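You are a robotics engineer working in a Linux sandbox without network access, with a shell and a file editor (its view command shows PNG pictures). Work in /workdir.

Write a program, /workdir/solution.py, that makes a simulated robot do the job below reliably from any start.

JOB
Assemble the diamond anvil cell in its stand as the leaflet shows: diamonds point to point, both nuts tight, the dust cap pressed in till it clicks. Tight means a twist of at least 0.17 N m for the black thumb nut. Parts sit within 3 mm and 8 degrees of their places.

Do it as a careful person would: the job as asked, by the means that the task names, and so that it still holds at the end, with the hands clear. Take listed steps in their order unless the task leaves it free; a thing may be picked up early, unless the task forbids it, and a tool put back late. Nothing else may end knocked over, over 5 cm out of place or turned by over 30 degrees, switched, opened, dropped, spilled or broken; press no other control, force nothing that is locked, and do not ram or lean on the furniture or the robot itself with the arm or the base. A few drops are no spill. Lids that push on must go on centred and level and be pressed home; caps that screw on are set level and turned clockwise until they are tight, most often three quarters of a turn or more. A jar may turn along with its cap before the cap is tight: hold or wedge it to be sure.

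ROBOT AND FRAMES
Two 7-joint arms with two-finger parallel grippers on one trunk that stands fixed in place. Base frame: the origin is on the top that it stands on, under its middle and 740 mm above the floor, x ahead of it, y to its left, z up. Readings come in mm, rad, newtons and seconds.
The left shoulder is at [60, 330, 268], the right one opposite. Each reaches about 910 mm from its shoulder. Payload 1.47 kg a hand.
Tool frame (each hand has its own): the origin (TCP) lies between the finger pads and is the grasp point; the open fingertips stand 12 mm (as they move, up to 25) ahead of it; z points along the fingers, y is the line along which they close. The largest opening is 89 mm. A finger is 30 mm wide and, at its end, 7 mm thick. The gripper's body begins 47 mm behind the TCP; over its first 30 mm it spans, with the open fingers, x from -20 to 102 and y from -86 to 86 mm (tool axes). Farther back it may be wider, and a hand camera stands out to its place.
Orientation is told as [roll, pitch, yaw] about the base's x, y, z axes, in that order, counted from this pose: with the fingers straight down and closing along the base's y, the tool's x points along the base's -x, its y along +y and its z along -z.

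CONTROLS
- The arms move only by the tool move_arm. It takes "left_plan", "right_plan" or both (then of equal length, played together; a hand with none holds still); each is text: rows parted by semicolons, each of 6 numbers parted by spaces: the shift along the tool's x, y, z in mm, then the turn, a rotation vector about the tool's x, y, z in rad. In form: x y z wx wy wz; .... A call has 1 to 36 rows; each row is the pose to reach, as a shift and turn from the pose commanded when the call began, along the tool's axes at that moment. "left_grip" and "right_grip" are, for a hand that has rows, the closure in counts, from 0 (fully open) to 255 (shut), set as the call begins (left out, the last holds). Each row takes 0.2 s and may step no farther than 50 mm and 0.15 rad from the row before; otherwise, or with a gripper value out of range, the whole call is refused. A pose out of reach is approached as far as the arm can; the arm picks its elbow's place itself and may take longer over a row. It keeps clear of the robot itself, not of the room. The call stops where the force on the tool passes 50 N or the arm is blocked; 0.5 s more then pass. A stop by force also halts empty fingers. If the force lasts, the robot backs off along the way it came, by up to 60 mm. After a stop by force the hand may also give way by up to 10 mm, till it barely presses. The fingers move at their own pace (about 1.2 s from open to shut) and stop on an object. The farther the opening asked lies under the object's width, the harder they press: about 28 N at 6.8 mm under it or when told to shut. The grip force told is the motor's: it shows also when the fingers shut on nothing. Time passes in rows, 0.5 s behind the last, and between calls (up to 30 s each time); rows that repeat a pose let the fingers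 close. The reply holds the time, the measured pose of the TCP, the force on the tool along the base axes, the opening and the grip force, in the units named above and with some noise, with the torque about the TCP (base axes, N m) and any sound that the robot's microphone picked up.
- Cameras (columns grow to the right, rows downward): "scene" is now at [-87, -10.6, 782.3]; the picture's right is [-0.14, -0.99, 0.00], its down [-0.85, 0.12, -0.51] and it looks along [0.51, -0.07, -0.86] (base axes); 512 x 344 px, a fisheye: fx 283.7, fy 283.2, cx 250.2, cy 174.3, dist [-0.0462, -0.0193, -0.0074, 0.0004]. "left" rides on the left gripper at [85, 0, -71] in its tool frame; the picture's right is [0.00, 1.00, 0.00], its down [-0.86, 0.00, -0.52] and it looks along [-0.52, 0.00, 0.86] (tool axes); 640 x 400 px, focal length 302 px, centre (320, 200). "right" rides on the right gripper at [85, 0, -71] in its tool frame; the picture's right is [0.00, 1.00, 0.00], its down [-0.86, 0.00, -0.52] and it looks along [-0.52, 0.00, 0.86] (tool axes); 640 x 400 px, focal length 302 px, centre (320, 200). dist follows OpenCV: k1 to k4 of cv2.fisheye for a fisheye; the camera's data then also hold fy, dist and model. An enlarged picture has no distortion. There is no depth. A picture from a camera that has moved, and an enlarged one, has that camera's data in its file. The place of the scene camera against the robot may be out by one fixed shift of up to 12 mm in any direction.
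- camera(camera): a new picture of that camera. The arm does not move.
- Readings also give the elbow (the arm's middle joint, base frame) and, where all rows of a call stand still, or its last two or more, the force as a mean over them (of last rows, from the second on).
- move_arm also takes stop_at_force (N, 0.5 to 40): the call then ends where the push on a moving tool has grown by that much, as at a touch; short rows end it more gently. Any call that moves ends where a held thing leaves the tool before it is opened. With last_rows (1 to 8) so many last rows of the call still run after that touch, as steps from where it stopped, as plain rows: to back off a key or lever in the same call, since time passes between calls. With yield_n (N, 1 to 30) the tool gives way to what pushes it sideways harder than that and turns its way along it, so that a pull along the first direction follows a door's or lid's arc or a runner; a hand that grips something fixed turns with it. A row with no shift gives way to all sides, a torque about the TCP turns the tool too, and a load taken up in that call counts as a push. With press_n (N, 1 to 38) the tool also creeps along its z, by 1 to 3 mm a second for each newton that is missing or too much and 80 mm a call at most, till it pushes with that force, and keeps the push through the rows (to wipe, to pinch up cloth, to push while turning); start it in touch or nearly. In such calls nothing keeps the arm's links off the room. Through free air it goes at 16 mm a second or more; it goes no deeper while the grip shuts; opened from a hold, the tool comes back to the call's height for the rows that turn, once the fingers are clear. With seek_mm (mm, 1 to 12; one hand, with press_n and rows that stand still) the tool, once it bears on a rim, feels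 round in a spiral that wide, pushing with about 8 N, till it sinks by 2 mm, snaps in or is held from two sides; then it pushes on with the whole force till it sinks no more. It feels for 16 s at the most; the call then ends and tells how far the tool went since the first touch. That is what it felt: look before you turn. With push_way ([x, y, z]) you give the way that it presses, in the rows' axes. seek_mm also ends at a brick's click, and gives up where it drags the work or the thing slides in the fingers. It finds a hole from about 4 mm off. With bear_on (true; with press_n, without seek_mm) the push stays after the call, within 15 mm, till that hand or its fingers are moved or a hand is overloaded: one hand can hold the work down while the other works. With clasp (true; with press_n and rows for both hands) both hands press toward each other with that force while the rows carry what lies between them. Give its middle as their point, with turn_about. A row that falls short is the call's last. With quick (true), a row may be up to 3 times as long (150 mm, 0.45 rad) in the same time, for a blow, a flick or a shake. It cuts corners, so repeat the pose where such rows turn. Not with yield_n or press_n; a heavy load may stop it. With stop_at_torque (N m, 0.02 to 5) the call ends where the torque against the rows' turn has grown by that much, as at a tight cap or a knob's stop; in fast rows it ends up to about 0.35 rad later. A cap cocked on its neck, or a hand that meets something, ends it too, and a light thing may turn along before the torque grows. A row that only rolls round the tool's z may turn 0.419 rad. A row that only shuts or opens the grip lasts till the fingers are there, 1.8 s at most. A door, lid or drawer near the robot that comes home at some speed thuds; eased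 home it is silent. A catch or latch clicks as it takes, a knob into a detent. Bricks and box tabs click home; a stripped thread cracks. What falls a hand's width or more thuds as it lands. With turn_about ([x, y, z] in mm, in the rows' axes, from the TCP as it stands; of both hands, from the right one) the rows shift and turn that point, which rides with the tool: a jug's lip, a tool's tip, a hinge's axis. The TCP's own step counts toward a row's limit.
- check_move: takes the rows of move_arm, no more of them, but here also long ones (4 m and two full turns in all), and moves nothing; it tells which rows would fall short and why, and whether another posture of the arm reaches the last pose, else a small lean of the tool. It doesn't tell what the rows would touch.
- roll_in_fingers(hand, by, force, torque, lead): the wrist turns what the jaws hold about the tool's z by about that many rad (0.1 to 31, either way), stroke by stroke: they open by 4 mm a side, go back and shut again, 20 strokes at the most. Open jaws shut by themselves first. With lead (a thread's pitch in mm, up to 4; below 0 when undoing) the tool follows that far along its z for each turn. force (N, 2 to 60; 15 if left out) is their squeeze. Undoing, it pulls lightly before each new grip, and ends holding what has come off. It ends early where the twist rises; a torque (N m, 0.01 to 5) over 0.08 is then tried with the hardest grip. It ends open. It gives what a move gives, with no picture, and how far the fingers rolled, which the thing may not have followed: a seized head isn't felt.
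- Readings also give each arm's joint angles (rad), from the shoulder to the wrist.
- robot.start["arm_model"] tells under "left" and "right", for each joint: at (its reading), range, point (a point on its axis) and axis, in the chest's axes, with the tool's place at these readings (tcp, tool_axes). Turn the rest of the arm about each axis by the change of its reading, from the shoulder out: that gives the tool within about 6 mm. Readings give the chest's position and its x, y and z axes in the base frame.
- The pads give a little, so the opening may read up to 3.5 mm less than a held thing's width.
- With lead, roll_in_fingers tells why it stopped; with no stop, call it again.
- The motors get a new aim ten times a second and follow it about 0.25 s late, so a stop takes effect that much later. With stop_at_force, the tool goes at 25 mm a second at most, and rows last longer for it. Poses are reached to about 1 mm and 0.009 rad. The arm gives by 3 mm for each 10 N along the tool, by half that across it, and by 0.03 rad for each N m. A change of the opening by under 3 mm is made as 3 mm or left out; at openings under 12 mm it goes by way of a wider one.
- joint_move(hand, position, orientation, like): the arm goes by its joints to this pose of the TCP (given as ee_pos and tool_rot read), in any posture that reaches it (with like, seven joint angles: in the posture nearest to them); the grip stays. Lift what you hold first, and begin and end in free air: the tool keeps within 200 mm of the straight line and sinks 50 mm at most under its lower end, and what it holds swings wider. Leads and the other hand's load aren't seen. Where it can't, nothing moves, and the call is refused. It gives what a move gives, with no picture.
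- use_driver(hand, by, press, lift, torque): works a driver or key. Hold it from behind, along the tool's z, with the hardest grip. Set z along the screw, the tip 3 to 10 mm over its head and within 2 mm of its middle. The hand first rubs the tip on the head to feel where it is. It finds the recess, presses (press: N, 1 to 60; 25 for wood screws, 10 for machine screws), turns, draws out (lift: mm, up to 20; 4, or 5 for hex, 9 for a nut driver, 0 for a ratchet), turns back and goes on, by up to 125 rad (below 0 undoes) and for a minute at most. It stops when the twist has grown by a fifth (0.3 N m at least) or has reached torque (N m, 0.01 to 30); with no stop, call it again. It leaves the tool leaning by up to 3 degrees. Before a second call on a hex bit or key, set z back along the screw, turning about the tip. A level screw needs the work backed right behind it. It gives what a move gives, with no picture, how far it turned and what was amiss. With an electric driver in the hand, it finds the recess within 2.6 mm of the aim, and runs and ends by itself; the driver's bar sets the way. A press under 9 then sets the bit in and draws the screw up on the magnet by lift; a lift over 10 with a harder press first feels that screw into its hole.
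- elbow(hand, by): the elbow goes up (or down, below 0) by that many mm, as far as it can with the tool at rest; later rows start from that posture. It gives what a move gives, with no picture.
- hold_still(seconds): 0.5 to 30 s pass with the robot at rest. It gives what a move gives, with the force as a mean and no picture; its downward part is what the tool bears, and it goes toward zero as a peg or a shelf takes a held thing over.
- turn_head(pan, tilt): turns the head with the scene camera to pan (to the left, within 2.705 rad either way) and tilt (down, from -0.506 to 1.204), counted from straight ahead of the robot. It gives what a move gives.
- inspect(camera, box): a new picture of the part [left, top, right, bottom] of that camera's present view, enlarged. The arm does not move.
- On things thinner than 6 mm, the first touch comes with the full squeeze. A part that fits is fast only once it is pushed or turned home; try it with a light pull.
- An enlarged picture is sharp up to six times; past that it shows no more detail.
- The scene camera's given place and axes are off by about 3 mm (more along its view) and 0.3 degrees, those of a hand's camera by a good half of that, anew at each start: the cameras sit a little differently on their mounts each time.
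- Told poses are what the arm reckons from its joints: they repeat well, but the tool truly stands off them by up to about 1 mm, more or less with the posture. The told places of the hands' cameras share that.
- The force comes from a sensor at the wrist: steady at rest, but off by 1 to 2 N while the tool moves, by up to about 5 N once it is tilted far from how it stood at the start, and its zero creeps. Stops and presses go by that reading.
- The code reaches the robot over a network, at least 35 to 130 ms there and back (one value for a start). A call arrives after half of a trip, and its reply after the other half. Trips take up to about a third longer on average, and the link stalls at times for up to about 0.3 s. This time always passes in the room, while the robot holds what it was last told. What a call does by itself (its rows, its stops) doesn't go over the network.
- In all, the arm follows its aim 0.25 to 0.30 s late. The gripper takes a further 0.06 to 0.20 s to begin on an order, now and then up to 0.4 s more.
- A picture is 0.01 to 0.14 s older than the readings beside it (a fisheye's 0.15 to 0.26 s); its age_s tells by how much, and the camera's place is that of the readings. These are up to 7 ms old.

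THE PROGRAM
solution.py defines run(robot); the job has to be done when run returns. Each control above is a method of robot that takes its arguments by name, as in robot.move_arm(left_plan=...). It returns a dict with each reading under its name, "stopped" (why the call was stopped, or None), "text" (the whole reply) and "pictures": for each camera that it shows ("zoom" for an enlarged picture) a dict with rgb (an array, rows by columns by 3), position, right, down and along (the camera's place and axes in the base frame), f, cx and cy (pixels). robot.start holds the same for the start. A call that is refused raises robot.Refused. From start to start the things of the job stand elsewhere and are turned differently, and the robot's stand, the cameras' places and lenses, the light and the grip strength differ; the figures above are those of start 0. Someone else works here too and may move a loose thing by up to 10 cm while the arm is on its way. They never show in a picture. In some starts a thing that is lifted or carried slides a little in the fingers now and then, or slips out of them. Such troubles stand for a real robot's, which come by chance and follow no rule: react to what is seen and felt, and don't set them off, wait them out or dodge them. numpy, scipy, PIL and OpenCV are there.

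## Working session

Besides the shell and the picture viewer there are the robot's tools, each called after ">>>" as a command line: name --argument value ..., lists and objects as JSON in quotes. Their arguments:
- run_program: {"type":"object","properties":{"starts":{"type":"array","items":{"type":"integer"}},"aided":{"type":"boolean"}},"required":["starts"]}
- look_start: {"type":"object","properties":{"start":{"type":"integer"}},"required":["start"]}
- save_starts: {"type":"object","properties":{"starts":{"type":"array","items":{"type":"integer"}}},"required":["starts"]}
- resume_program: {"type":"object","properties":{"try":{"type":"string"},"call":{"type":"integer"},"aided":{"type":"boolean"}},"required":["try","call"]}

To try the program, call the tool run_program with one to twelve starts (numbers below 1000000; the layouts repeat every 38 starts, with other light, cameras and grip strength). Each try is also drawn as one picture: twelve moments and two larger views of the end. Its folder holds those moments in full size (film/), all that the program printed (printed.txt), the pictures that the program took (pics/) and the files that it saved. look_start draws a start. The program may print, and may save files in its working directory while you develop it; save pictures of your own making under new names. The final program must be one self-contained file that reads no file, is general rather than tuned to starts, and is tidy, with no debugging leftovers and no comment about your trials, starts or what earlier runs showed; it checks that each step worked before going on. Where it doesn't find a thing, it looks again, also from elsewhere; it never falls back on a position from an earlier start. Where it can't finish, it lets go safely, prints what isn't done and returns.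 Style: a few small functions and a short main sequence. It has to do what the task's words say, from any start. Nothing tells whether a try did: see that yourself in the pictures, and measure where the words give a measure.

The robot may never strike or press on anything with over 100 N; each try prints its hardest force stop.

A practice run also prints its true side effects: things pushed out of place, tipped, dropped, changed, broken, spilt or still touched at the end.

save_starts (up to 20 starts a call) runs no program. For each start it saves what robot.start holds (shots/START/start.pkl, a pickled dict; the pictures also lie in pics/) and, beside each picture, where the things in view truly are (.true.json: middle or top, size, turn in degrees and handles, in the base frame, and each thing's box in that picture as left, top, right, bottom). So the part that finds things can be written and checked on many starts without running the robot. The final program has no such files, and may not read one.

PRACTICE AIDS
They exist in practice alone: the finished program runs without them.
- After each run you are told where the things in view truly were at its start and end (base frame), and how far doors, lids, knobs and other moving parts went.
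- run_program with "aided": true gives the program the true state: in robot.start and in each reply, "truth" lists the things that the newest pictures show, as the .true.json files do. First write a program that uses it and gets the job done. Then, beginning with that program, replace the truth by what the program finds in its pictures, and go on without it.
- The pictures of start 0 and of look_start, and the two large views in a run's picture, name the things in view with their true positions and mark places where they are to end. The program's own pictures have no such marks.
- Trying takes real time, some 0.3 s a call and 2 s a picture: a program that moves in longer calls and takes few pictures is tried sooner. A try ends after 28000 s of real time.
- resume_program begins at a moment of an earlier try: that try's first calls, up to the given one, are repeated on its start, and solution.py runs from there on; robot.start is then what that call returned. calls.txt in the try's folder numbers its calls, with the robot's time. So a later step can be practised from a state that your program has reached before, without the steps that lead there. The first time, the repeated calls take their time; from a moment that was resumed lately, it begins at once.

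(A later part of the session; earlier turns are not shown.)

```bash
cd /workdir && cat src/[a-z]_*.py > /tmp/cur.py && head -n 1580 solution.py | diff - /tmp/cur.py | head -30; ls -la src v | head -60; cat src/a_head.py src/b_solid.py src/c_models.py
```

```text
1574,1580d1573
< 
< import pickle,time,sys,traceback
< np.set_printoptions(precision=1, suppress=True, linewidth=170)
< LOG=[]; OUT=open('log.txt','w'); SPY=None; T0=time.time()
< import builtins
< def say(*a): builtins.print(*a,file=OUT,flush=True)
< _print=print
src:
total 108
drwxr-xr-x 2 agent agent  4096 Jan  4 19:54 .
drwxr-xr-x 9 agent agent  4096 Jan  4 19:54 ..
-rw-r--r-- 1 agent agent  3313 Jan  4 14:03 a_head.py
-rw-r--r-- 1 agent agent  4508 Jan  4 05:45 b_solid.py
-rw-r--r-- 1 agent agent  4634 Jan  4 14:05 c_models.py
-rw-r--r-- 1 agent agent 18051 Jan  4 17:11 d_vision.py
-rw-r--r-- 1 agent agent 12130 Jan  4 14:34 e_arm.py
-rw-r--r-- 1 agent agent  3318 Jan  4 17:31 f_ground.py
-rw-r--r-- 1 agent agent  6987 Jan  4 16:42 g_bench.py
-rw-r--r-- 1 agent agent  8880 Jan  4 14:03 h_survey.py
-rw-r--r-- 1 agent agent 12329 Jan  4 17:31 i_hands.py
-rw-r--r-- 1 agent agent  4588 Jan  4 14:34 j_main.py

v:
total 2244
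drwxr-xr-x 14 agent agent    4096 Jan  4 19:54 .
drwxr-xr-x  9 agent agent    4096 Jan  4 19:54 ..
-rw-r--r--  1 agent agent  828778 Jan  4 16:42 a.png
-rw-r--r--  1 agent agent 1397504 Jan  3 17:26 b.png
-rw-r--r--  1 agent agent     290 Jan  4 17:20 o0
-rw-r--r--  1 agent agent     312 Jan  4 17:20 o1
drwxr-xr-x  2 agent agent    4096 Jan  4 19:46 src_024
drwxr-xr-x  2 agent agent    4096 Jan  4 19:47 src_025
drwxr-xr-x  2 agent agent    4096 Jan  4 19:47 src_028
drwxr-xr-x  2 agent agent    4096 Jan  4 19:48 src_030
drwxr-xr-x  2 agent agent    4096 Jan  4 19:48 src_032
drwxr-xr-x  2 agent agent    4096 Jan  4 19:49 src_034
drwxr-xr-x  2 agent agent    4096 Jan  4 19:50 src_035
drwxr-xr-x  2 agent agent    4096 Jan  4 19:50 src_036
drwxr-xr-x  2 agent agent    4096 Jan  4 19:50 src_038
drwxr-xr-x  2 agent agent    4096 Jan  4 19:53 src_042
drwxr-xr-x  2 agent agent    4096 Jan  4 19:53 src_047
drwxr-xr-x  2 agent agent    4096 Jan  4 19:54 src_050
"""Assemble the diamond anvil cell in its loading stand, in the leaflet's order.

Every thing is found by fitting a model of its edges to pictures from the hand cameras.
Lengths are in mm, angles in rad; a pose is a 4 x 4 matrix in the base frame.
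"""
import copy
import re
from collections import namedtuple
from functools import lru_cache
from itertools import islice, product

import cv2
import numpy as np
from scipy import ndimage
from scipy.spatial.transform import Rotation

PI = np.pi
UP = np.array([0.0, 0.0, 1.0])
SIDES, CORNERS = (1, -1), ((1, 1), (1, -1), (-1, 1), (-1, -1))
inv, norm = np.linalg.inv, np.linalg.norm


class Trouble(Exception):
    """A step did not work out as planned."""


# ---------------------------------------------------------------- geometry

def pose(at=(0, 0, 0), turn=(0, 0, 0)):
    """The pose with this origin and this rotation vector."""
    T = np.eye(4)
    T[:3, :3] = Rotation.from_rotvec(turn).as_matrix()
    T[:3, 3] = at
    return T


def spin(angle):
    return pose(turn=(0, 0, angle))


def shifted(T, by):
    return pose(by) @ T


def moved_to(T, at):
    return shifted(T, np.asarray(at) - T[:3, 3])


def along(T, by):
    return T @ pose((0, 0, by))


def apply(T, points):
    return np.asarray(points) @ T[:3, :3].T + T[:3, 3]


def rotvec(T):
    return Rotation.from_matrix(T[:3, :3]).as_rotvec()


def unit(v):
    return v / np.maximum(np.linalg.norm(v, axis=-1, keepdims=True), 1e-9)


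def wrap(angle, period=2 * PI):
    return (angle + period / 2) % period - period / 2


def heading(v):
    return np.arctan2(v[1], v[0])


def tilt(T):
    return np.arccos(np.clip(T[2, 2], -1, 1))


def apart(a, b):
    """Level distance between two points."""
    return np.hypot(a[0] - b[0], a[1] - b[1])


def between(A, B):
    """How far two poses are apart, with a turn counted as the way that it moves a point 150 mm off."""
    return norm((A - B)[:3, 3]) + 150 * norm(rotvec(inv(A) @ B))


def alike(A, B, closeness=1):
    return (norm((A - B)[:3], axis=0) < closeness * np.array([0.63, 0.63, 0.245, 40])).all()


def leaning(angle, toward):
    """The rotation that leans the z axis by an angle toward a heading."""
    return pose(turn=angle * np.array([-np.sin(toward), np.cos(toward), 0]))


def leanings(angles, spacing):
    """Rotations that spread the z axis evenly over the cones of these angles."""
    return [leaning(a, h) for a in angles
            for h in np.linspace(0, 2 * PI, max(1, round(2 * PI * np.sin(a) / spacing)), endpoint=False)]


def grid(centre, half, cell):
    """Points on the level plane through centre; rows run along x, columns along y."""
    n = round(half / cell)
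    return np.moveaxis(np.mgrid[-n:n + 1, -n:n + 1, :1][..., 0], 0, -1) * cell + centre


def disc(radius):
    return (np.hypot(*np.mgrid[-radius:radius + 1, -radius:radius + 1]) < radius + 0.5).astype(np.uint8)


def peaks(values, points, count, spacing):
    """The highest values on a grid of points, with their points, some way apart."""
    found = []
    for _ in range(count):
        at = np.unravel_index(values.argmax(), values.shape)
        found.append((values[at], points[at]))
        values = np.where(norm((points - points[at])[..., :2], axis=-1) < spacing, -np.inf, values)
    return found


FLIP = pose(turn=(0, PI, 0))


# ---------------------------------------------------------------- shapes

ALONG = (np.arange(8) + 0.5) / 8


def line(a, b, piece=12):
    """A straight edge as pieces of eight points each."""
    n = int(np.ceil(norm(np.subtract(b, a)) / piece - 0.25)) or 1
    return np.add(a, ((np.arange(n)[:, None] + ALONG) / n)[..., None] * np.subtract(b, a))


def circle(x, y, z, r):
    n = 16 if r > 6.2 else 8
    a = (np.arange(n)[:, None] + ALONG) * 2 * PI / n
    return np.stack([x + r * np.cos(a), y + r * np.sin(a), z + 0 * a], -1)


def rectangle(x, y, z, dx, dy):
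    c = [(x - dx, y - dy, z), (x + dx, y - dy, z), (x + dx, y + dy, z), (x - dx, y + dy, z)]
    return np.concatenate([line(c[i - 1], c[i]) for i in range(4)])


def skin(blocks, spacing):
    """Points on the faces of blocks."""
    points = []
    for x, y, dx, dy, foot, top in blocks:
        spans = (x - dx, x + dx), (y - dy, y + dy), (foot, top)
        p = np.stack(np.meshgrid(*[np.linspace(a, b, int((b - a) / spacing) + 2) for a, b in spans]), -1)
        points.append(p[~ndimage.binary_erosion(np.ones(p.shape[:3]))])
    return np.concatenate(points)


class Solid:
    """Turned pieces (x, y, outline of r and z), blocks (x, y, half x, half y, foot, top) and marks on them."""

    def __init__(self, turned=(), blocks=(), marks=()):
        self.turned = [(x, y, np.array(o, float)) for x, y, o in turned]
        self.blocks = list(blocks)
        edges = list(marks) + [circle(x, y, z, r) for x, y, o in self.turned for r, z in o if r > 0]
        edges += [rectangle(x, y, top, dx, dy) for x, y, dx, dy, _, top in blocks]
        self.creases = np.concatenate(edges)
        self.pieces = [np.concatenate([circle(x, y, z, r)[:, 0] for r, z in o]) for x, y, o in self.turned]
        self.pieces += [np.array([(x + s * dx, y + t * dy, z) for s, t in CORNERS for z in ends])
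                        for x, y, dx, dy, *ends in blocks]
        self.face = self.blocks[0][5] if blocks else 0
        self.sections = [self.section(o) for _, _, o in self.turned]

    @staticmethod
    def section(outline):
        """The filled outline on a grid of 0.1 mm, a little shrunk, and the height of its first row."""
        foot = outline[:, 1].min() - 0.5
        cells = np.round((outline - (0, foot)) * 10).astype(np.int32)
        grid = cv2.fillPoly(np.zeros(cells.max(0)[::-1] + 5, np.uint8), [cells], 1)
        return cv2.erode(grid, np.ones((5, 5), np.uint8)) > 0, foot

    def contains(self, p):
        hit = np.zeros(p.shape[:-1], bool)
        for (x, y, _), (grid, foot) in zip(self.turned, self.sections):
            r = np.minimum(np.hypot(p[..., 0] - x, p[..., 1] - y) * 10 + 0.5, grid.shape[1] - 1)
            hit |= grid[np.clip((p[..., 2] - foot) * 10 + 0.5, 0, len(grid) - 1).astype(int), r.astype(int)]
        for x, y, dx, dy, foot, top in self.blocks:
            hit |= (abs(p - (x, y, (foot + top) / 2)) < (dx - 0.15, dy - 0.15, (top - foot) / 2 - 0.15)).all(-1)
        return hit

    def hides(self, points, eye, depths=np.geomspace(0.4, 30, 16)):
        return self.contains(points[:, None] + depths[:, None] * unit(eye - points)[:, None]).any(1)

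    def edges(self, eye):
        """The pieces of edge that show from a point of view."""
        edges = [self.creases]
        for x, y, outline in self.turned:
            for (r, top), (r2, foot) in zip(outline, outline[1:]):
                if r == r2 and top - foot > 3:
                    half = np.arccos(min(1, r / max(apart(eye, (x, y)), 1e-6)))
                    for a in heading(eye - (x, y, 0)) + np.array([half, -half]):
                        at = (x + r * np.cos(a), y + r * np.sin(a))
                        edges.append(line((*at, foot), (*at, top), 6))
        edges = np.concatenate(edges)
        return edges[~self.hides(edges[:, [1, 6]].reshape(-1, 3), eye).reshape(-1, 2).any(1)]


class Thing:
    """A solid at a pose."""

    def __init__(self, solid, T):
        self.solid, self.pose = solid, T

    @property
    def at(self):
        return self.pose[:3, 3]

    def pieces(self, grown=0):
        return [apply(self.pose, p + grown * unit(p - p.mean(0))) for p in self.solid.pieces]

    def points(self, grown=0):
        return np.concatenate(self.pieces(grown))

    def box(self):
        """Points all over the box round a part."""
        low, high = (end(np.concatenate(self.solid.pieces), 0) for end in (np.min, np.max))
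        return apply(self.pose, skin([(0, 0, *high[:2], low[2], high[2])], 10))


def turned(*outline, marks=()):
    return Solid([(0, 0, outline)], marks=marks)


def post(x, y, r, top, foot=8):
    return x, y, [(0, top), (r, top), (r, foot), (0, foot)]


def mirrored(*upper):
    """An outline whose lower half mirrors this upper half."""
    return [*upper, *[(r, -z) for r, z in upper[::-1]]]


STUD_X, PIN_XY = 34, 16.5
PIN_HOLES = [circle(s * PIN_XY, s * PIN_XY, 12, 4.3) for s in SIDES]
GUIDES = Solid([], [*[(s * 51, 0, 3, 16, 19, 25) for s in SIDES], *[(s * 35, t * 30, 7, 3, 19, 25) for s, t in CORNERS]],
               [*[line((s * 45.5, -16, 22.5), (s * 45.5, 16, 22.5)) for s in SIDES],
                *[line((s * 28, t * 24.5, 22.5), (s * 42, t * 24.5, 22.5)) for s, t in CORNERS]])
STAND = Solid([], [(0, 0, 69.5, 49.5, 0, 18), *GUIDES.blocks])
STUDDED = Solid([(s * STUD_X, 0, [(0, 76.3), (2, 76.3), (2.9, 75.3), (2.9, 12), (0, 12)]) for s in SIDES],
                [(0, 0, 45, 24, 0, 12)], [circle(0, 0, 12, 11.3), *PIN_HOLES])
DRILLED = Solid([], [(0, 0, 45, 24, 0, 12)],
                [circle(0, 0, 12, 4.85), *[circle(s * STUD_X, 0, 12, 3.65) for s in SIDES], *PIN_HOLES])
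ROCKER = turned((0, 3), (8.35, 3), (8.35, 5.3), (9, 6), (11, 6), (11, -4.8), (9.8, -6), (0, -6))
ANVIL = turned(*mirrored((0, 7), (7, 7), (8, 6)), marks=[circle(0, 0, 7.05, 5.85)])
GASKET = turned(*mirrored((0, 0.1), (3.5, 0.1), (3.5, 1.9), (8.35, 1.9), (8.35, 5.8), (9.55, 7.1), (11.7, 7.1), (12, 6.6)))
SPRING = turned(*mirrored((3.45, 3.5), (4.35, 4.5), (7.8, 4.5)), marks=[circle(0, 0, s * 1.5, 7.8) for s in SIDES])
NUT = turned((3.35, 6.4), (4.35, 7.5), (12.2, 7.5), (12.5, 7), (12.5, -2.2), (12.2, -2.7), (7, -2.7), (7, -7.5),
             (4.35, -7.5), (3.35, -6.4))
CAP = turned((0, 9.3), (7.5, 9.3), (9, 7.8), (9, -3.3), (4.7, -3.3), (4.7, -8.2), (3.7, -9.3), (0, -9.3))
PIN = turned(*mirrored((0, 30), (2.7, 30), (4, 28)))

PIN_HOLDERS, CAP_CUP = [(64, 72), (64, 24)], (-48, -72)
ANVIL_BOARD = Solid([*[post(x, y, 7.3, 22) for x, y in PIN_HOLDERS], post(*CAP_CUP, 9, 16), post(8, 24, 9, 12),
                     *[post(x, y, 2.5, 16) for x in (8, 64) for y in (-24, -72)]], [(0, 0, 100, 100, 0, 8)])
PLATEN_BOARD = Solid([], [(0, 0, 100, 65, 0, 8)])
BASKET = Solid([], [(0, 0, 150, 115, 0, 90)])
LEAFLET_RIM = Solid(marks=[line((0, -210, 0), (0, 210, 0)), *[line((0, s * 210, 0), (110, s * 210, 180)) for s in SIDES]])
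LEAFLET = Solid([], [(x, 0, half, 214, 1.3 * (x - half), 1.6 * (x + half) + 2)
                     for half, places in ((1, range(1, 16, 2)), (4, range(20, 200, 8))) for x in places])
CART = Solid([post(-88.7, -186.4, 21, 166, 0)], [(175, -330, 275, 150, 0, 115), (0, -165, 450, 17, 0, 1)])
ROBOT = Solid([*[post(60, s * 330, r, top, 0) for s in SIDES for r, top in ((64, 12), (46, 330))], post(0, 0, 55, 700, 0)])

# width: between the fingers; band: the stretch of its axis that they can grip; bite: how much of that is free at its seat;
# run: how far it slides to its seat; steady: the tilt from which it drops back upright;
# score: the least that its edges score in a picture; colours: see View.tints.
Kind = namedtuple("Kind", "name width band bite run steady score colours")
GOLD, STEEL = (0.17, -0.45, 0.3), (0.02, 0.06, -0.7)
KINDS = {
    STUDDED: Kind("studded platen", 48, (0, 12), 7, 6, 0.15, 70, []),
    DRILLED: Kind("drilled platen", 48, (0, 12), 9, 31, 0.15, 70, []),
    ROCKER: Kind("brass rocker", 22, (-4.8, 6), 6, 4, 0.6, 36, [(0.26, -0.69, -0.28)]),
    ANVIL: Kind("diamond anvil", 16, (-6, 6), 6, 5, 0.5, 26, [STEEL, GOLD]),
    GASKET: Kind("copper gasket", 24, (-6.6, 6.6), 9, 7, 0.6, 45, [(0.62, -0.57, -0.52)]),
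    PIN: Kind("guide pin", 8, (-28, 28), 10, 9, 0, 15, []),
    SPRING: Kind("spring stack", 15.6, (-4.5, 4.5), 6.5, 19, 0.6, 26, [(-0.19, 0.41, -1.0)]),
    NUT: Kind("thumb nut", 25, (-2.2, 7), 8, 9, 0.4, 40, [(0.04, 0.06, -1.15)]),
    CAP: Kind("dust cap", 18, (-3.3, 7.8), 7, 6, 0.18, 20, [(1.03, -0.06, -0.36)]),
}
PLATENS, EITHER_WAY_UP = (STUDDED, DRILLED), (GASKET, SPRING, PIN)
PROUD = {NUT: 6.5, CAP: 1.4}  # how far over its seat a part stands before it is screwed or pressed home

# The leaflet's steps: each part and its seat in the stand's frame.
STEPS = [
    Thing(STUDDED, pose((0, 0, 19))),
    Thing(ROCKER, pose((0, 0, 33))),
    Thing(ANVIL, pose((0, 0, 43))),
    Thing(GASKET, pose((0, 0, 52))),
    Thing(ANVIL, pose((0, 0, 61)) @ FLIP),
    *[Thing(PIN, pose((s * PIN_XY, s * PIN_XY, 52))) for s in SIDES],
    Thing(DRILLED, pose((0, 0, 65))),
    *[Thing(SPRING, pose((s * STUD_X, 0, 81.5))) for s in SIDES],
    *[Thing(NUT, pose((s * STUD_X, 0, 93.9))) for s in SIDES],
    Thing(CAP, pose((0, 0, 80.5))),
]
```

```bash
cd /workdir && cat src/d_vision.py
```

```text
# ---------------------------------------------------------------- seeing

class View:
    """A picture from an arm's camera, with the things that stand in its way."""

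    def __init__(self, picture, arm):
        self.rgb, self.arm = picture["rgb"].astype(np.float32), arm
        self.f, self.middle = picture["f"], np.array([picture["cx"], picture["cy"]]) - 0.5
        self.told = pose(picture["position"])
        self.told[:3, :3] = Rotation.from_matrix(np.transpose([picture[k] for k in ("right", "down", "along")])).as_matrix()
        self.blockers = []
        self.clear = np.pad(np.ones(np.subtract(self.rgb.shape[:2], 8), np.uint8), 4)

    @property
    def camera(self):
        return self.told @ self.arm.mount

    def project(self, points):
        p = apply(inv(self.camera), points)
        return self.middle + self.f * p[..., :2] / np.maximum(p[..., 2:], 1)

    def rays(self, pixels):
        return unit(np.c_[(pixels - self.middle) / self.f, np.ones(len(pixels))] @ self.camera[:3, :3].T)

    def sample(self, pixels, image=None):
        flat = pixels.reshape(len(pixels), -1, 2).astype(np.float32)
        found = cv2.remap(self.rgb if image is None else image, flat, None, cv2.INTER_LINEAR,
                          borderMode=cv2.BORDER_REPLICATE)
        return found.reshape(*pixels.shape[:-1], *found.shape[2:])

    def outline(self, points):
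        """The pixels that the hull of these points takes up."""
        hull = cv2.convexHull(self.project(points).clip(-3e4, 3e4).round().astype(np.int32))
        return cv2.fillConvexPoly(np.zeros_like(self.clear), hull, 1) > 0

    def without(self, things, grown=3):
        """The same view with these things masked out."""
        view = copy.copy(self)
        for piece in [p for thing in things for p in thing.pieces(grown)]:
            view.clear = view.clear * ~self.outline(piece)
        return view

    def covers(self, points):
        pixels = self.project(points).clip(0, np.subtract(self.clear.shape[::-1], 1)).astype(int)
        return self.clear[pixels[..., 1], pixels[..., 0]] > 0

    def shows(self, points):
        """Which of these points lie in the picture, with nothing known in front of them."""
        seen = self.covers(points)
        for thing in self.blockers:
            back = inv(thing.pose)
            seen &= ~thing.solid.hides(apply(back, points), apply(back, self.camera[:3, 3]), np.r_[1:20:2, 20:100:5])
        return seen

    def edges(self, solid, T):
        """The solid's visible pieces of edge, in its own frame."""
        edges = solid.edges(apply(inv(T), self.camera[:3, 3]))
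        return edges[self.shows(apply(T, edges[:, [0, 7]].reshape(-1, 3))).reshape(-1, 2).all(1)]

    def plan(self, centre, half, cell):
        """The picture as it falls on a level grid, and which of the grid's points it covers."""
        points, blur = grid(centre, half, cell), 0.4 * cell * self.f / norm(self.camera[:3, 3] - centre)
        return self.sample(self.project(points), cv2.GaussianBlur(self.rgb, (0, 0), blur)), self.covers(points)

    def tints(self):
        """Redness, blueness and lightness of each pixel, against the table's colour."""
        r, g, b = np.moveaxis(np.log(cv2.GaussianBlur(self.rgb, (0, 0), 0.8) / self.arm.white + 0.08), -1, 0)
        return np.stack([r - g, b - g, (r + g + b) / 3], -1)


def edge_maps(image, seen):
    """How plainly an edge runs across each of eight directions at each pixel, below 0 where there is none."""
    image = cv2.GaussianBlur(np.log(image + 15), (0, 0), 0.7)
    down, across = np.gradient(image, axis=(0, 1))
    slopes = [norm(down * np.cos(a) + across * np.sin(a), axis=-1) for a in np.arange(8) * PI / 8]
    maps = [np.maximum(slopes[k] - slopes[k - 4], 0) for k in range(8)]
    return np.array([(m / (m + 0.06) - 0.25) * seen for m in maps], np.float32)


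def search(solid, views, turns, centre, reach, rises, cell, face=None):
    """For each rotation the place near centre where the solid's edges match best, best first."""
    n, middle = round(reach / cell), centre + (face or solid.face) * UP
    half = reach + 1.5 * norm(solid.creases, axis=-1).max() + 2 * max(np.abs(rises))
    maps = [edge_maps(*view.plan(middle, half, cell)) for view in views]
    size, found = maps[0].shape[1], []
    for turn in turns:
        T, total = moved_to(turn, centre), 0
        for view, m in zip(views, maps):
            eye = view.camera[:3, 3] - middle
            points = apply(T, solid.edges(apply(inv(T), eye + middle))[:, 1::2]) - middle
            flat = (eye + (points - eye) * eye[2] / (eye[2] - points[..., 2:]))[..., :2] / cell
            steady = abs(points[..., 2]) * reach < 2 * cell * eye[2]
            run = np.gradient(flat, axis=1)[steady]
            way = np.round(np.arctan2(run[:, 0], -run[:, 1]) * 8 / PI).astype(int) % 8
            slides = np.round(np.outer(rises, -eye[:2] / eye[2]) / cell).astype(int)
            k = n + np.abs(slides).max()
            at = np.clip(np.round(flat[steady]).astype(int) + size // 2 - k, 0, size - 2 * k - 1)
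            windows = np.lib.stride_tricks.sliding_window_view(m, (2 * k + 1,) * 2, (1, 2))
            score = np.tensordot(norm(run, axis=1).astype(np.float32) * cell, windows[way, at[:, 0], at[:, 1]], 1)
            total = total + np.array([score[a:a + 2 * n + 1, b:b + 2 * n + 1] for a, b in slides + k - n])
        z, x, y = np.unravel_index(total.argmax(), total.shape)
        found.append((total.max(), shifted(T, ((x - n) * cell, (y - n) * cell, rises[z]))))
    return [T for _, T in sorted(found, key=lambda f: -f[0])]


def match_edges(view, points, slack):
    """Look across each piece of edge for the real one: its normal, how far off it lies (px) and how plain it is."""
    pixels = view.project(points)
    scale = view.f / norm(points.mean((0, 1)) - view.camera[:3, 3])
    normals = unit(np.gradient(pixels, axis=1))[..., ::-1] * (1, -1)
    steps = np.arange(-np.ceil(5 * slack * scale) - 8, np.ceil(5 * slack * scale) + 9) / 2
    colours = view.sample(pixels[:, :, None] + steps[:, None] * normals[:, :, None]).mean(1)
    width = max(1.6, 0.5 * slack * scale)
    slope = norm(ndimage.gaussian_filter1d(colours, width, axis=1, order=1, mode="nearest"), axis=-1) * (width + 2)
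    contrast = slope / (ndimage.gaussian_filter1d(colours.mean(-1), 2 * width, axis=1, mode="nearest") + 15)
    plain = (contrast ** 2 / (contrast ** 2 + 0.05 ** 2))[:, 1:-1]
    left, mid, right = slope[:, :-2], slope[:, 1:-1], slope[:, 2:]
    offsets = steps[1:-1] + 0.25 * (right - left) / np.maximum(2 * mid - left - right, 1e-6)
    merit = (mid > left) & (mid >= right)
    merit = merit * plain * np.exp(-0.5 * (offsets / max(slack * scale, 0.9)) ** 2)
    best = merit.argmax(1)[:, None]
    merit, offsets = np.take_along_axis(merit, best, 1)[:, 0], np.take_along_axis(offsets, best, 1)[:, 0]
    return normals[:, 3:5].mean(1), np.where(merit > 0, offsets, 0), merit, norm(pixels[:, 7] - pixels[:, 0], axis=1) / scale


def nudged(T, step):
    """A pose shifted by step[:3] and turned about its own origin by step[3:], along the base's axes."""
    return moved_to(pose(turn=step[3:]) @ T, T[:3, 3] + step[:3])


def edge_equations(view, solid, T, slack):
    """Weighted linear equations for a nudge of the solid and of the camera, and the edges' merits and lengths."""
    points = apply(T, view.edges(solid, T))
    if len(points) < 3:
        return np.zeros((0, 13)), np.zeros(0), np.zeros(0)
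    normals, offsets, merit, lengths = match_edges(view, points, slack)
    mid = points[:, 3:5].mean(1)
    p = apply(inv(view.camera), mid)
    own = view.f / p[:, 2:] * np.c_[normals, -(normals * p[:, :2]).sum(1) / p[:, 2]]
    pull = own @ view.camera[:3, :3].T
    rows = np.c_[pull, np.cross(mid - T[:3, 3], pull), -own, -np.cross(p, own), offsets]
    return rows * (np.sqrt(merit) * p[:, 2] / view.f / max(slack, 0.1))[:, None], merit, lengths


Match = namedtuple("Match", "solid pose score share")
LOOSE, LEVEL = (5, 5, 5, 0.5, 0.5, 0.5), (20, 20, 0.005, 1e-5, 1e-5, 0.2)


def fit(solid, views, T, slack=0.8, free=LOOSE):
    """Draw a pose onto the pictures' edges, from about slack away; free is how far it may shift and turn."""
    moved, stiff = np.zeros(6), np.diag(1 / np.square(free))
    for s in [*np.geomspace(slack, 0.15, 7), 0.12, 0.12]:
        rows, merit, lengths = map(np.concatenate, zip(*[edge_equations(v, solid, T, s) for v in views]))
        step = np.linalg.solve(rows[:, :6].T @ rows[:, :6] + stiff, rows[:, :6].T @ rows[:, 12] - stiff @ moved)
        T, moved = nudged(T, step), moved + step
    return Match(solid, T, (merit - 0.35) @ lengths, merit @ lengths / max(lengths.sum(), 1))


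def best(matches):
    return max(matches, key=lambda match: match.score, default=None)


def settle(solid, views, T):
    """The best match of a thing that stands level, a few mm from a pose."""
    found = search(solid, views, [T @ spin(a) for a in np.linspace(-0.06, 0.06, 9)], T[:3, 3], 14, [0], 0.7)
    return best(fit(solid, views, T, 0.7, LEVEL) for T in found[:3])


def fit_mount(arm, views, T):
    """Work out where a camera truly sits on its hand, from views all round the stand. Gives the stand's pose."""
    def equations(view, seen, slack):
        rows, merit, lengths = edge_equations(view, GUIDES, seen, slack)
        rows[:, 12] += rows[:, :6] @ np.r_[(seen - T)[:3, 3], rotvec(seen @ inv(T))]
        return rows, merit @ lengths / max(lengths.sum(), 1)

    arm.mount = pose()
    moved, stiff = np.zeros(12), np.diag(1 / np.square([*LEVEL, 3, 3, 3, 0.005, 0.005, 0.005]))
    sightings = [settle(GUIDES, [view], T).pose for view in views]
    for slack in [*np.geomspace(0.8, 0.15, 12), 0.12, 0.12]:
        rows, shares = zip(*[equations(view, seen, slack) for view, seen in zip(views, sightings)])
        rows = np.concatenate(rows)
        step = np.linalg.solve(rows[:, :12].T @ rows[:, :12] + stiff, rows[:, :12].T @ rows[:, 12] - stiff @ moved)
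        T, moved = nudged(T, step[:6]), moved + step
        arm.mount, sightings = pose(moved[6:9], moved[9:]), [T] * len(views)
    if np.mean(shares) < 0.6:
        raise Trouble("the pictures of the stand do not agree")
    return T


def find_level(solid, views, centre, reach, swing):
    """A large thing that stands on the table within reach of centre, turned by up to swing either way."""
    coarse = search(solid, views, map(spin, np.arange(-swing, swing, 0.03)), np.array([*centre, 0.0]), reach, [0], 4)
    finer = [search(solid, views, [T @ spin(a) for a in (-0.02, 0, 0.02)], T[:3, 3], 40, [0], 2.5)[0] for T in coarse[:3]]
    return best(fit(solid, views, T, 2.5, LEVEL) for T in finer)


def unlike(tints, colours):
    """Squared distance of tints from the nearest of some colours, in units of their usual spread."""
    return np.min([(((tints - colour) / (0.1, 0.1, 0.3)) ** 2).sum(-1) for colour in colours], 0)


def blots(view, things, colours):
    """For each pixel, how surely it has one of these colours instead of that of the known thing or table there."""
    tints = view.tints()
    expected = np.zeros_like(tints)
    slabs = [p for thing in things for p in thing.pieces() if np.ptp(p[:, 0]) > 40]
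    for piece in sorted(slabs, key=lambda p: p[:, 2].max()):
        inside = view.outline(piece) & (view.clear > 0)
        if inside.any():
            expected[inside] = np.median(tints[inside], 0)
    return np.clip(np.sqrt(unlike(tints, [expected])) - np.sqrt(unlike(tints, colours)), 0, 2) / 2


def texture(view):
    """For each pixel, how surely an edge runs through it."""
    slope = norm(np.gradient(view.tints(), axis=(0, 1)), axis=(0, 3))
    return slope ** 2 / (slope ** 2 + 0.04 ** 2)


def convincing(match, views):
    """Whether most of a part's edges were found, with its own colour between them. A pin's must end where it does."""
    colours, core = KINDS[match.solid].colours, Thing(match.solid, match.pose).points(-1.5)
    strength = match.score / len(views) / KINDS[match.solid].score
    sunk = any(thing.solid.contains((inv(thing.pose) @ match.pose)[:3, 3]) for thing in views[0].blockers)
    if core[:, 2].min() < -2 or strength < (0.7 if colours else 1) or sunk and match.solid is ANVIL:
        return False
    if match.solid is PIN and len(views) > 1:
        beyond = best(fit(PIN, views, along(match.pose, 30 * s), 0.15, [1e-3] * 6) for s in SIDES)
        return match.share > 0.62 and (abs(match.pose[2, 2]) > 0.95 or max(2 * beyond.score, 40 / match.share) < match.score)
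    if not colours or strength > 1 and match.share > 0.66 or strength > 1.4 and match.share > 0.52:
        return match.share > 0.52
    return match.share > 0.45 and np.mean(np.concatenate([unlike(v.tints()[v.outline(core)], colours) for v in views]) < 8) > 0.5


def attitudes(solid):
    """The rotations in which a loose part may be found."""
    if solid in PLATENS:
        return [spin(a) for a in np.arange(0, PI, 0.06)]
    return leanings(np.linspace(0, PI / 2, 7) if solid in EITHER_WAY_UP else np.linspace(0, PI, 13), 0.26)


def sharpen(solid, views, T, lean, reach):
    """The best match close to a pose, leaning from it by up to so much."""
    turns = [turn @ T for turn in leanings(np.linspace(0, lean, 5), lean / 4)]
    found = search(solid, views, turns, T[:3, 3], reach, np.linspace(-reach, reach, 11), reach / 8)
    return best(fit(solid, views, T, reach / 6) for T in found[:4])


def strips(view, centre, width, count=3):
    """The ends, as pixels, of the plainest straight strips of this width near a point. Known posts do not count."""
    clear = view.without([Thing(Solid(t.solid.turned), t.pose) for t in view.blockers if t.solid.turned], 0).clear
    scale, found = view.f / norm(centre - view.camera[:3, 3]), []
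    length, across, half = np.arange(-55, 56), np.arange(-28, 28, 0.25), round(2 * width)
    for angle in np.arange(0, PI, 0.025):
        ahead, aside = scale * spin(angle)[:2, :2]
        pixels = view.project(centre) + length[:, None, None] * ahead + across[:, None] * aside
        slope = norm(ndimage.gaussian_filter(np.log(view.sample(pixels) + 15), (2.5, 1.3, 0), (0, 1, 0)), axis=-1)
        crest = slope >= ndimage.maximum_filter1d(slope, 5)
        edges = ndimage.maximum_filter1d(crest * slope ** 2 / (slope ** 2 + 0.012 ** 2), 3)
        both = np.sqrt(edges[:, :-2 * half] * edges[:, 2 * half:])
        gain = np.cumsum(np.where(view.sample(pixels[:, half:-half], clear), both - 0.25, -0.03), 0)
        runs = gain - np.minimum.accumulate(gain)
        last, column = np.unravel_index(runs.argmax(), runs.shape)
        found.append((runs.max(), pixels[[gain[:last + 1, column].argmin(), last], column + half]))
    scores = np.array([score for score, _ in found])
    scores *= scores >= ndimage.maximum_filter1d(scores, 9, mode="wrap")
    return [found[k][1] for k in np.argsort(-scores)[:count]]


def rod(views, ends):
    """The pose of a rod from its ends in two views. They count for less along a strip than across it."""
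    rows = []
    for view, pixels in zip(views, ends):
        rays = view.rays(pixels)
        side = unit(np.cross(*rays))
        rows += [[np.r_[n, n @ view.camera[:3, 3]] for n in normals] for normals in ((side, side), 0.1 * np.cross(side, rays))]
    a, b = (np.linalg.lstsq(r[:, :3], r[:, 3], rcond=None)[0] for r in np.swapaxes(rows, 0, 1))
    return pose((a + b) / 2) @ leaning(np.arccos(unit(a - b)[2]), heading(a - b))


def level_rod(view, ends, height):
    """The pose of a rod that lies level at this height, from its ends in one view."""
    eye, rays = view.camera[:3, 3], view.rays(ends)
    a, b = eye + rays * (height - eye[2]) / rays[:, 2:]
    return pose((a + b) / 2) @ leaning(PI / 2, heading(a - b))


def find_fallen_pin(views, centre):
    """The pin's highlights look like its edges, so rough matches are slid about on the ground till the true ones take."""
    def aloft(T):
        return ground.gap(apply(T, np.outer(range(-26, 27, 2), UP)), 0) - 4.2

    def plainness(T):
        return sum((merit - 0.35) @ lengths for _, merit, lengths in (edge_equations(view, PIN, T, 0.4) for view in views))

    def slid(T):
        aside = unit(np.cross(T[:3, 2], UP))
        poses = [shifted(along(T, a), b * aside) for a, b in product(range(-18, 19, 2), np.arange(-7, 7.1, 0.7))]
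        return sorted((shifted(T, -aloft(T) * UP) for T in poses), key=plainness)[-5:]

    ground = Ground(views[0].blockers)
    ends = [strips(view, centre, KINDS[PIN].width) for view in views]
    rough = [fit(PIN, views, rod(views, (a, b[::way])), 1) for a, b, way in product(*ends, SIDES)]
    guesses = [m.pose for m in sorted(rough, key=lambda m: 2 * abs(aloft(m.pose)) - m.score)[:2]]
    guesses += [level_rod(view, strip, centre[2]) for view, found in zip(views, ends) for strip in found]
    matches = [fit(PIN, views, T, 0.6) for guess in guesses for T in slid(guess)]
    return best(m._replace(score=m.score - 12 * max(0, abs(aloft(m.pose)) - 1.2)) for m in matches)


def find_pin(views, centre):
    """A pin that stands at a point, else one that has fallen near it."""
    turns = leanings(np.linspace(0, 0.2, 5), 0.05)
    found = search(PIN, views, turns, np.array([*centre[:2], 45]), 10, range(-17, 18), 0.7, face=20)
    match = best(fit(PIN, views, T, 1) for T in found[:8])
    return match if convincing(match, views) else find_fallen_pin(views, centre)


def find_part(solid, views, centre, reach):
    """The likeliest pose of a part within reach of a point."""
    if solid is PIN:
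        return find_pin(views, centre)
    if solid in PLATENS:
        return sharpen(solid, views, search(solid, views, attitudes(solid), centre, reach, range(-9, 10, 2), 1.5)[0], 0.32, 7)
    found = search(solid, views, attitudes(solid), centre, reach, range(-9, 10), 0.5)
    rough = best(fit(solid, views, T, 0.6) for T in found[:6])
    end_for_end = along(rough.pose, sum(KINDS[solid].band)) @ FLIP
    return best([rough, *[sharpen(solid, views, T, 0.16, 2) for T in (rough.pose, end_for_end)]])
```

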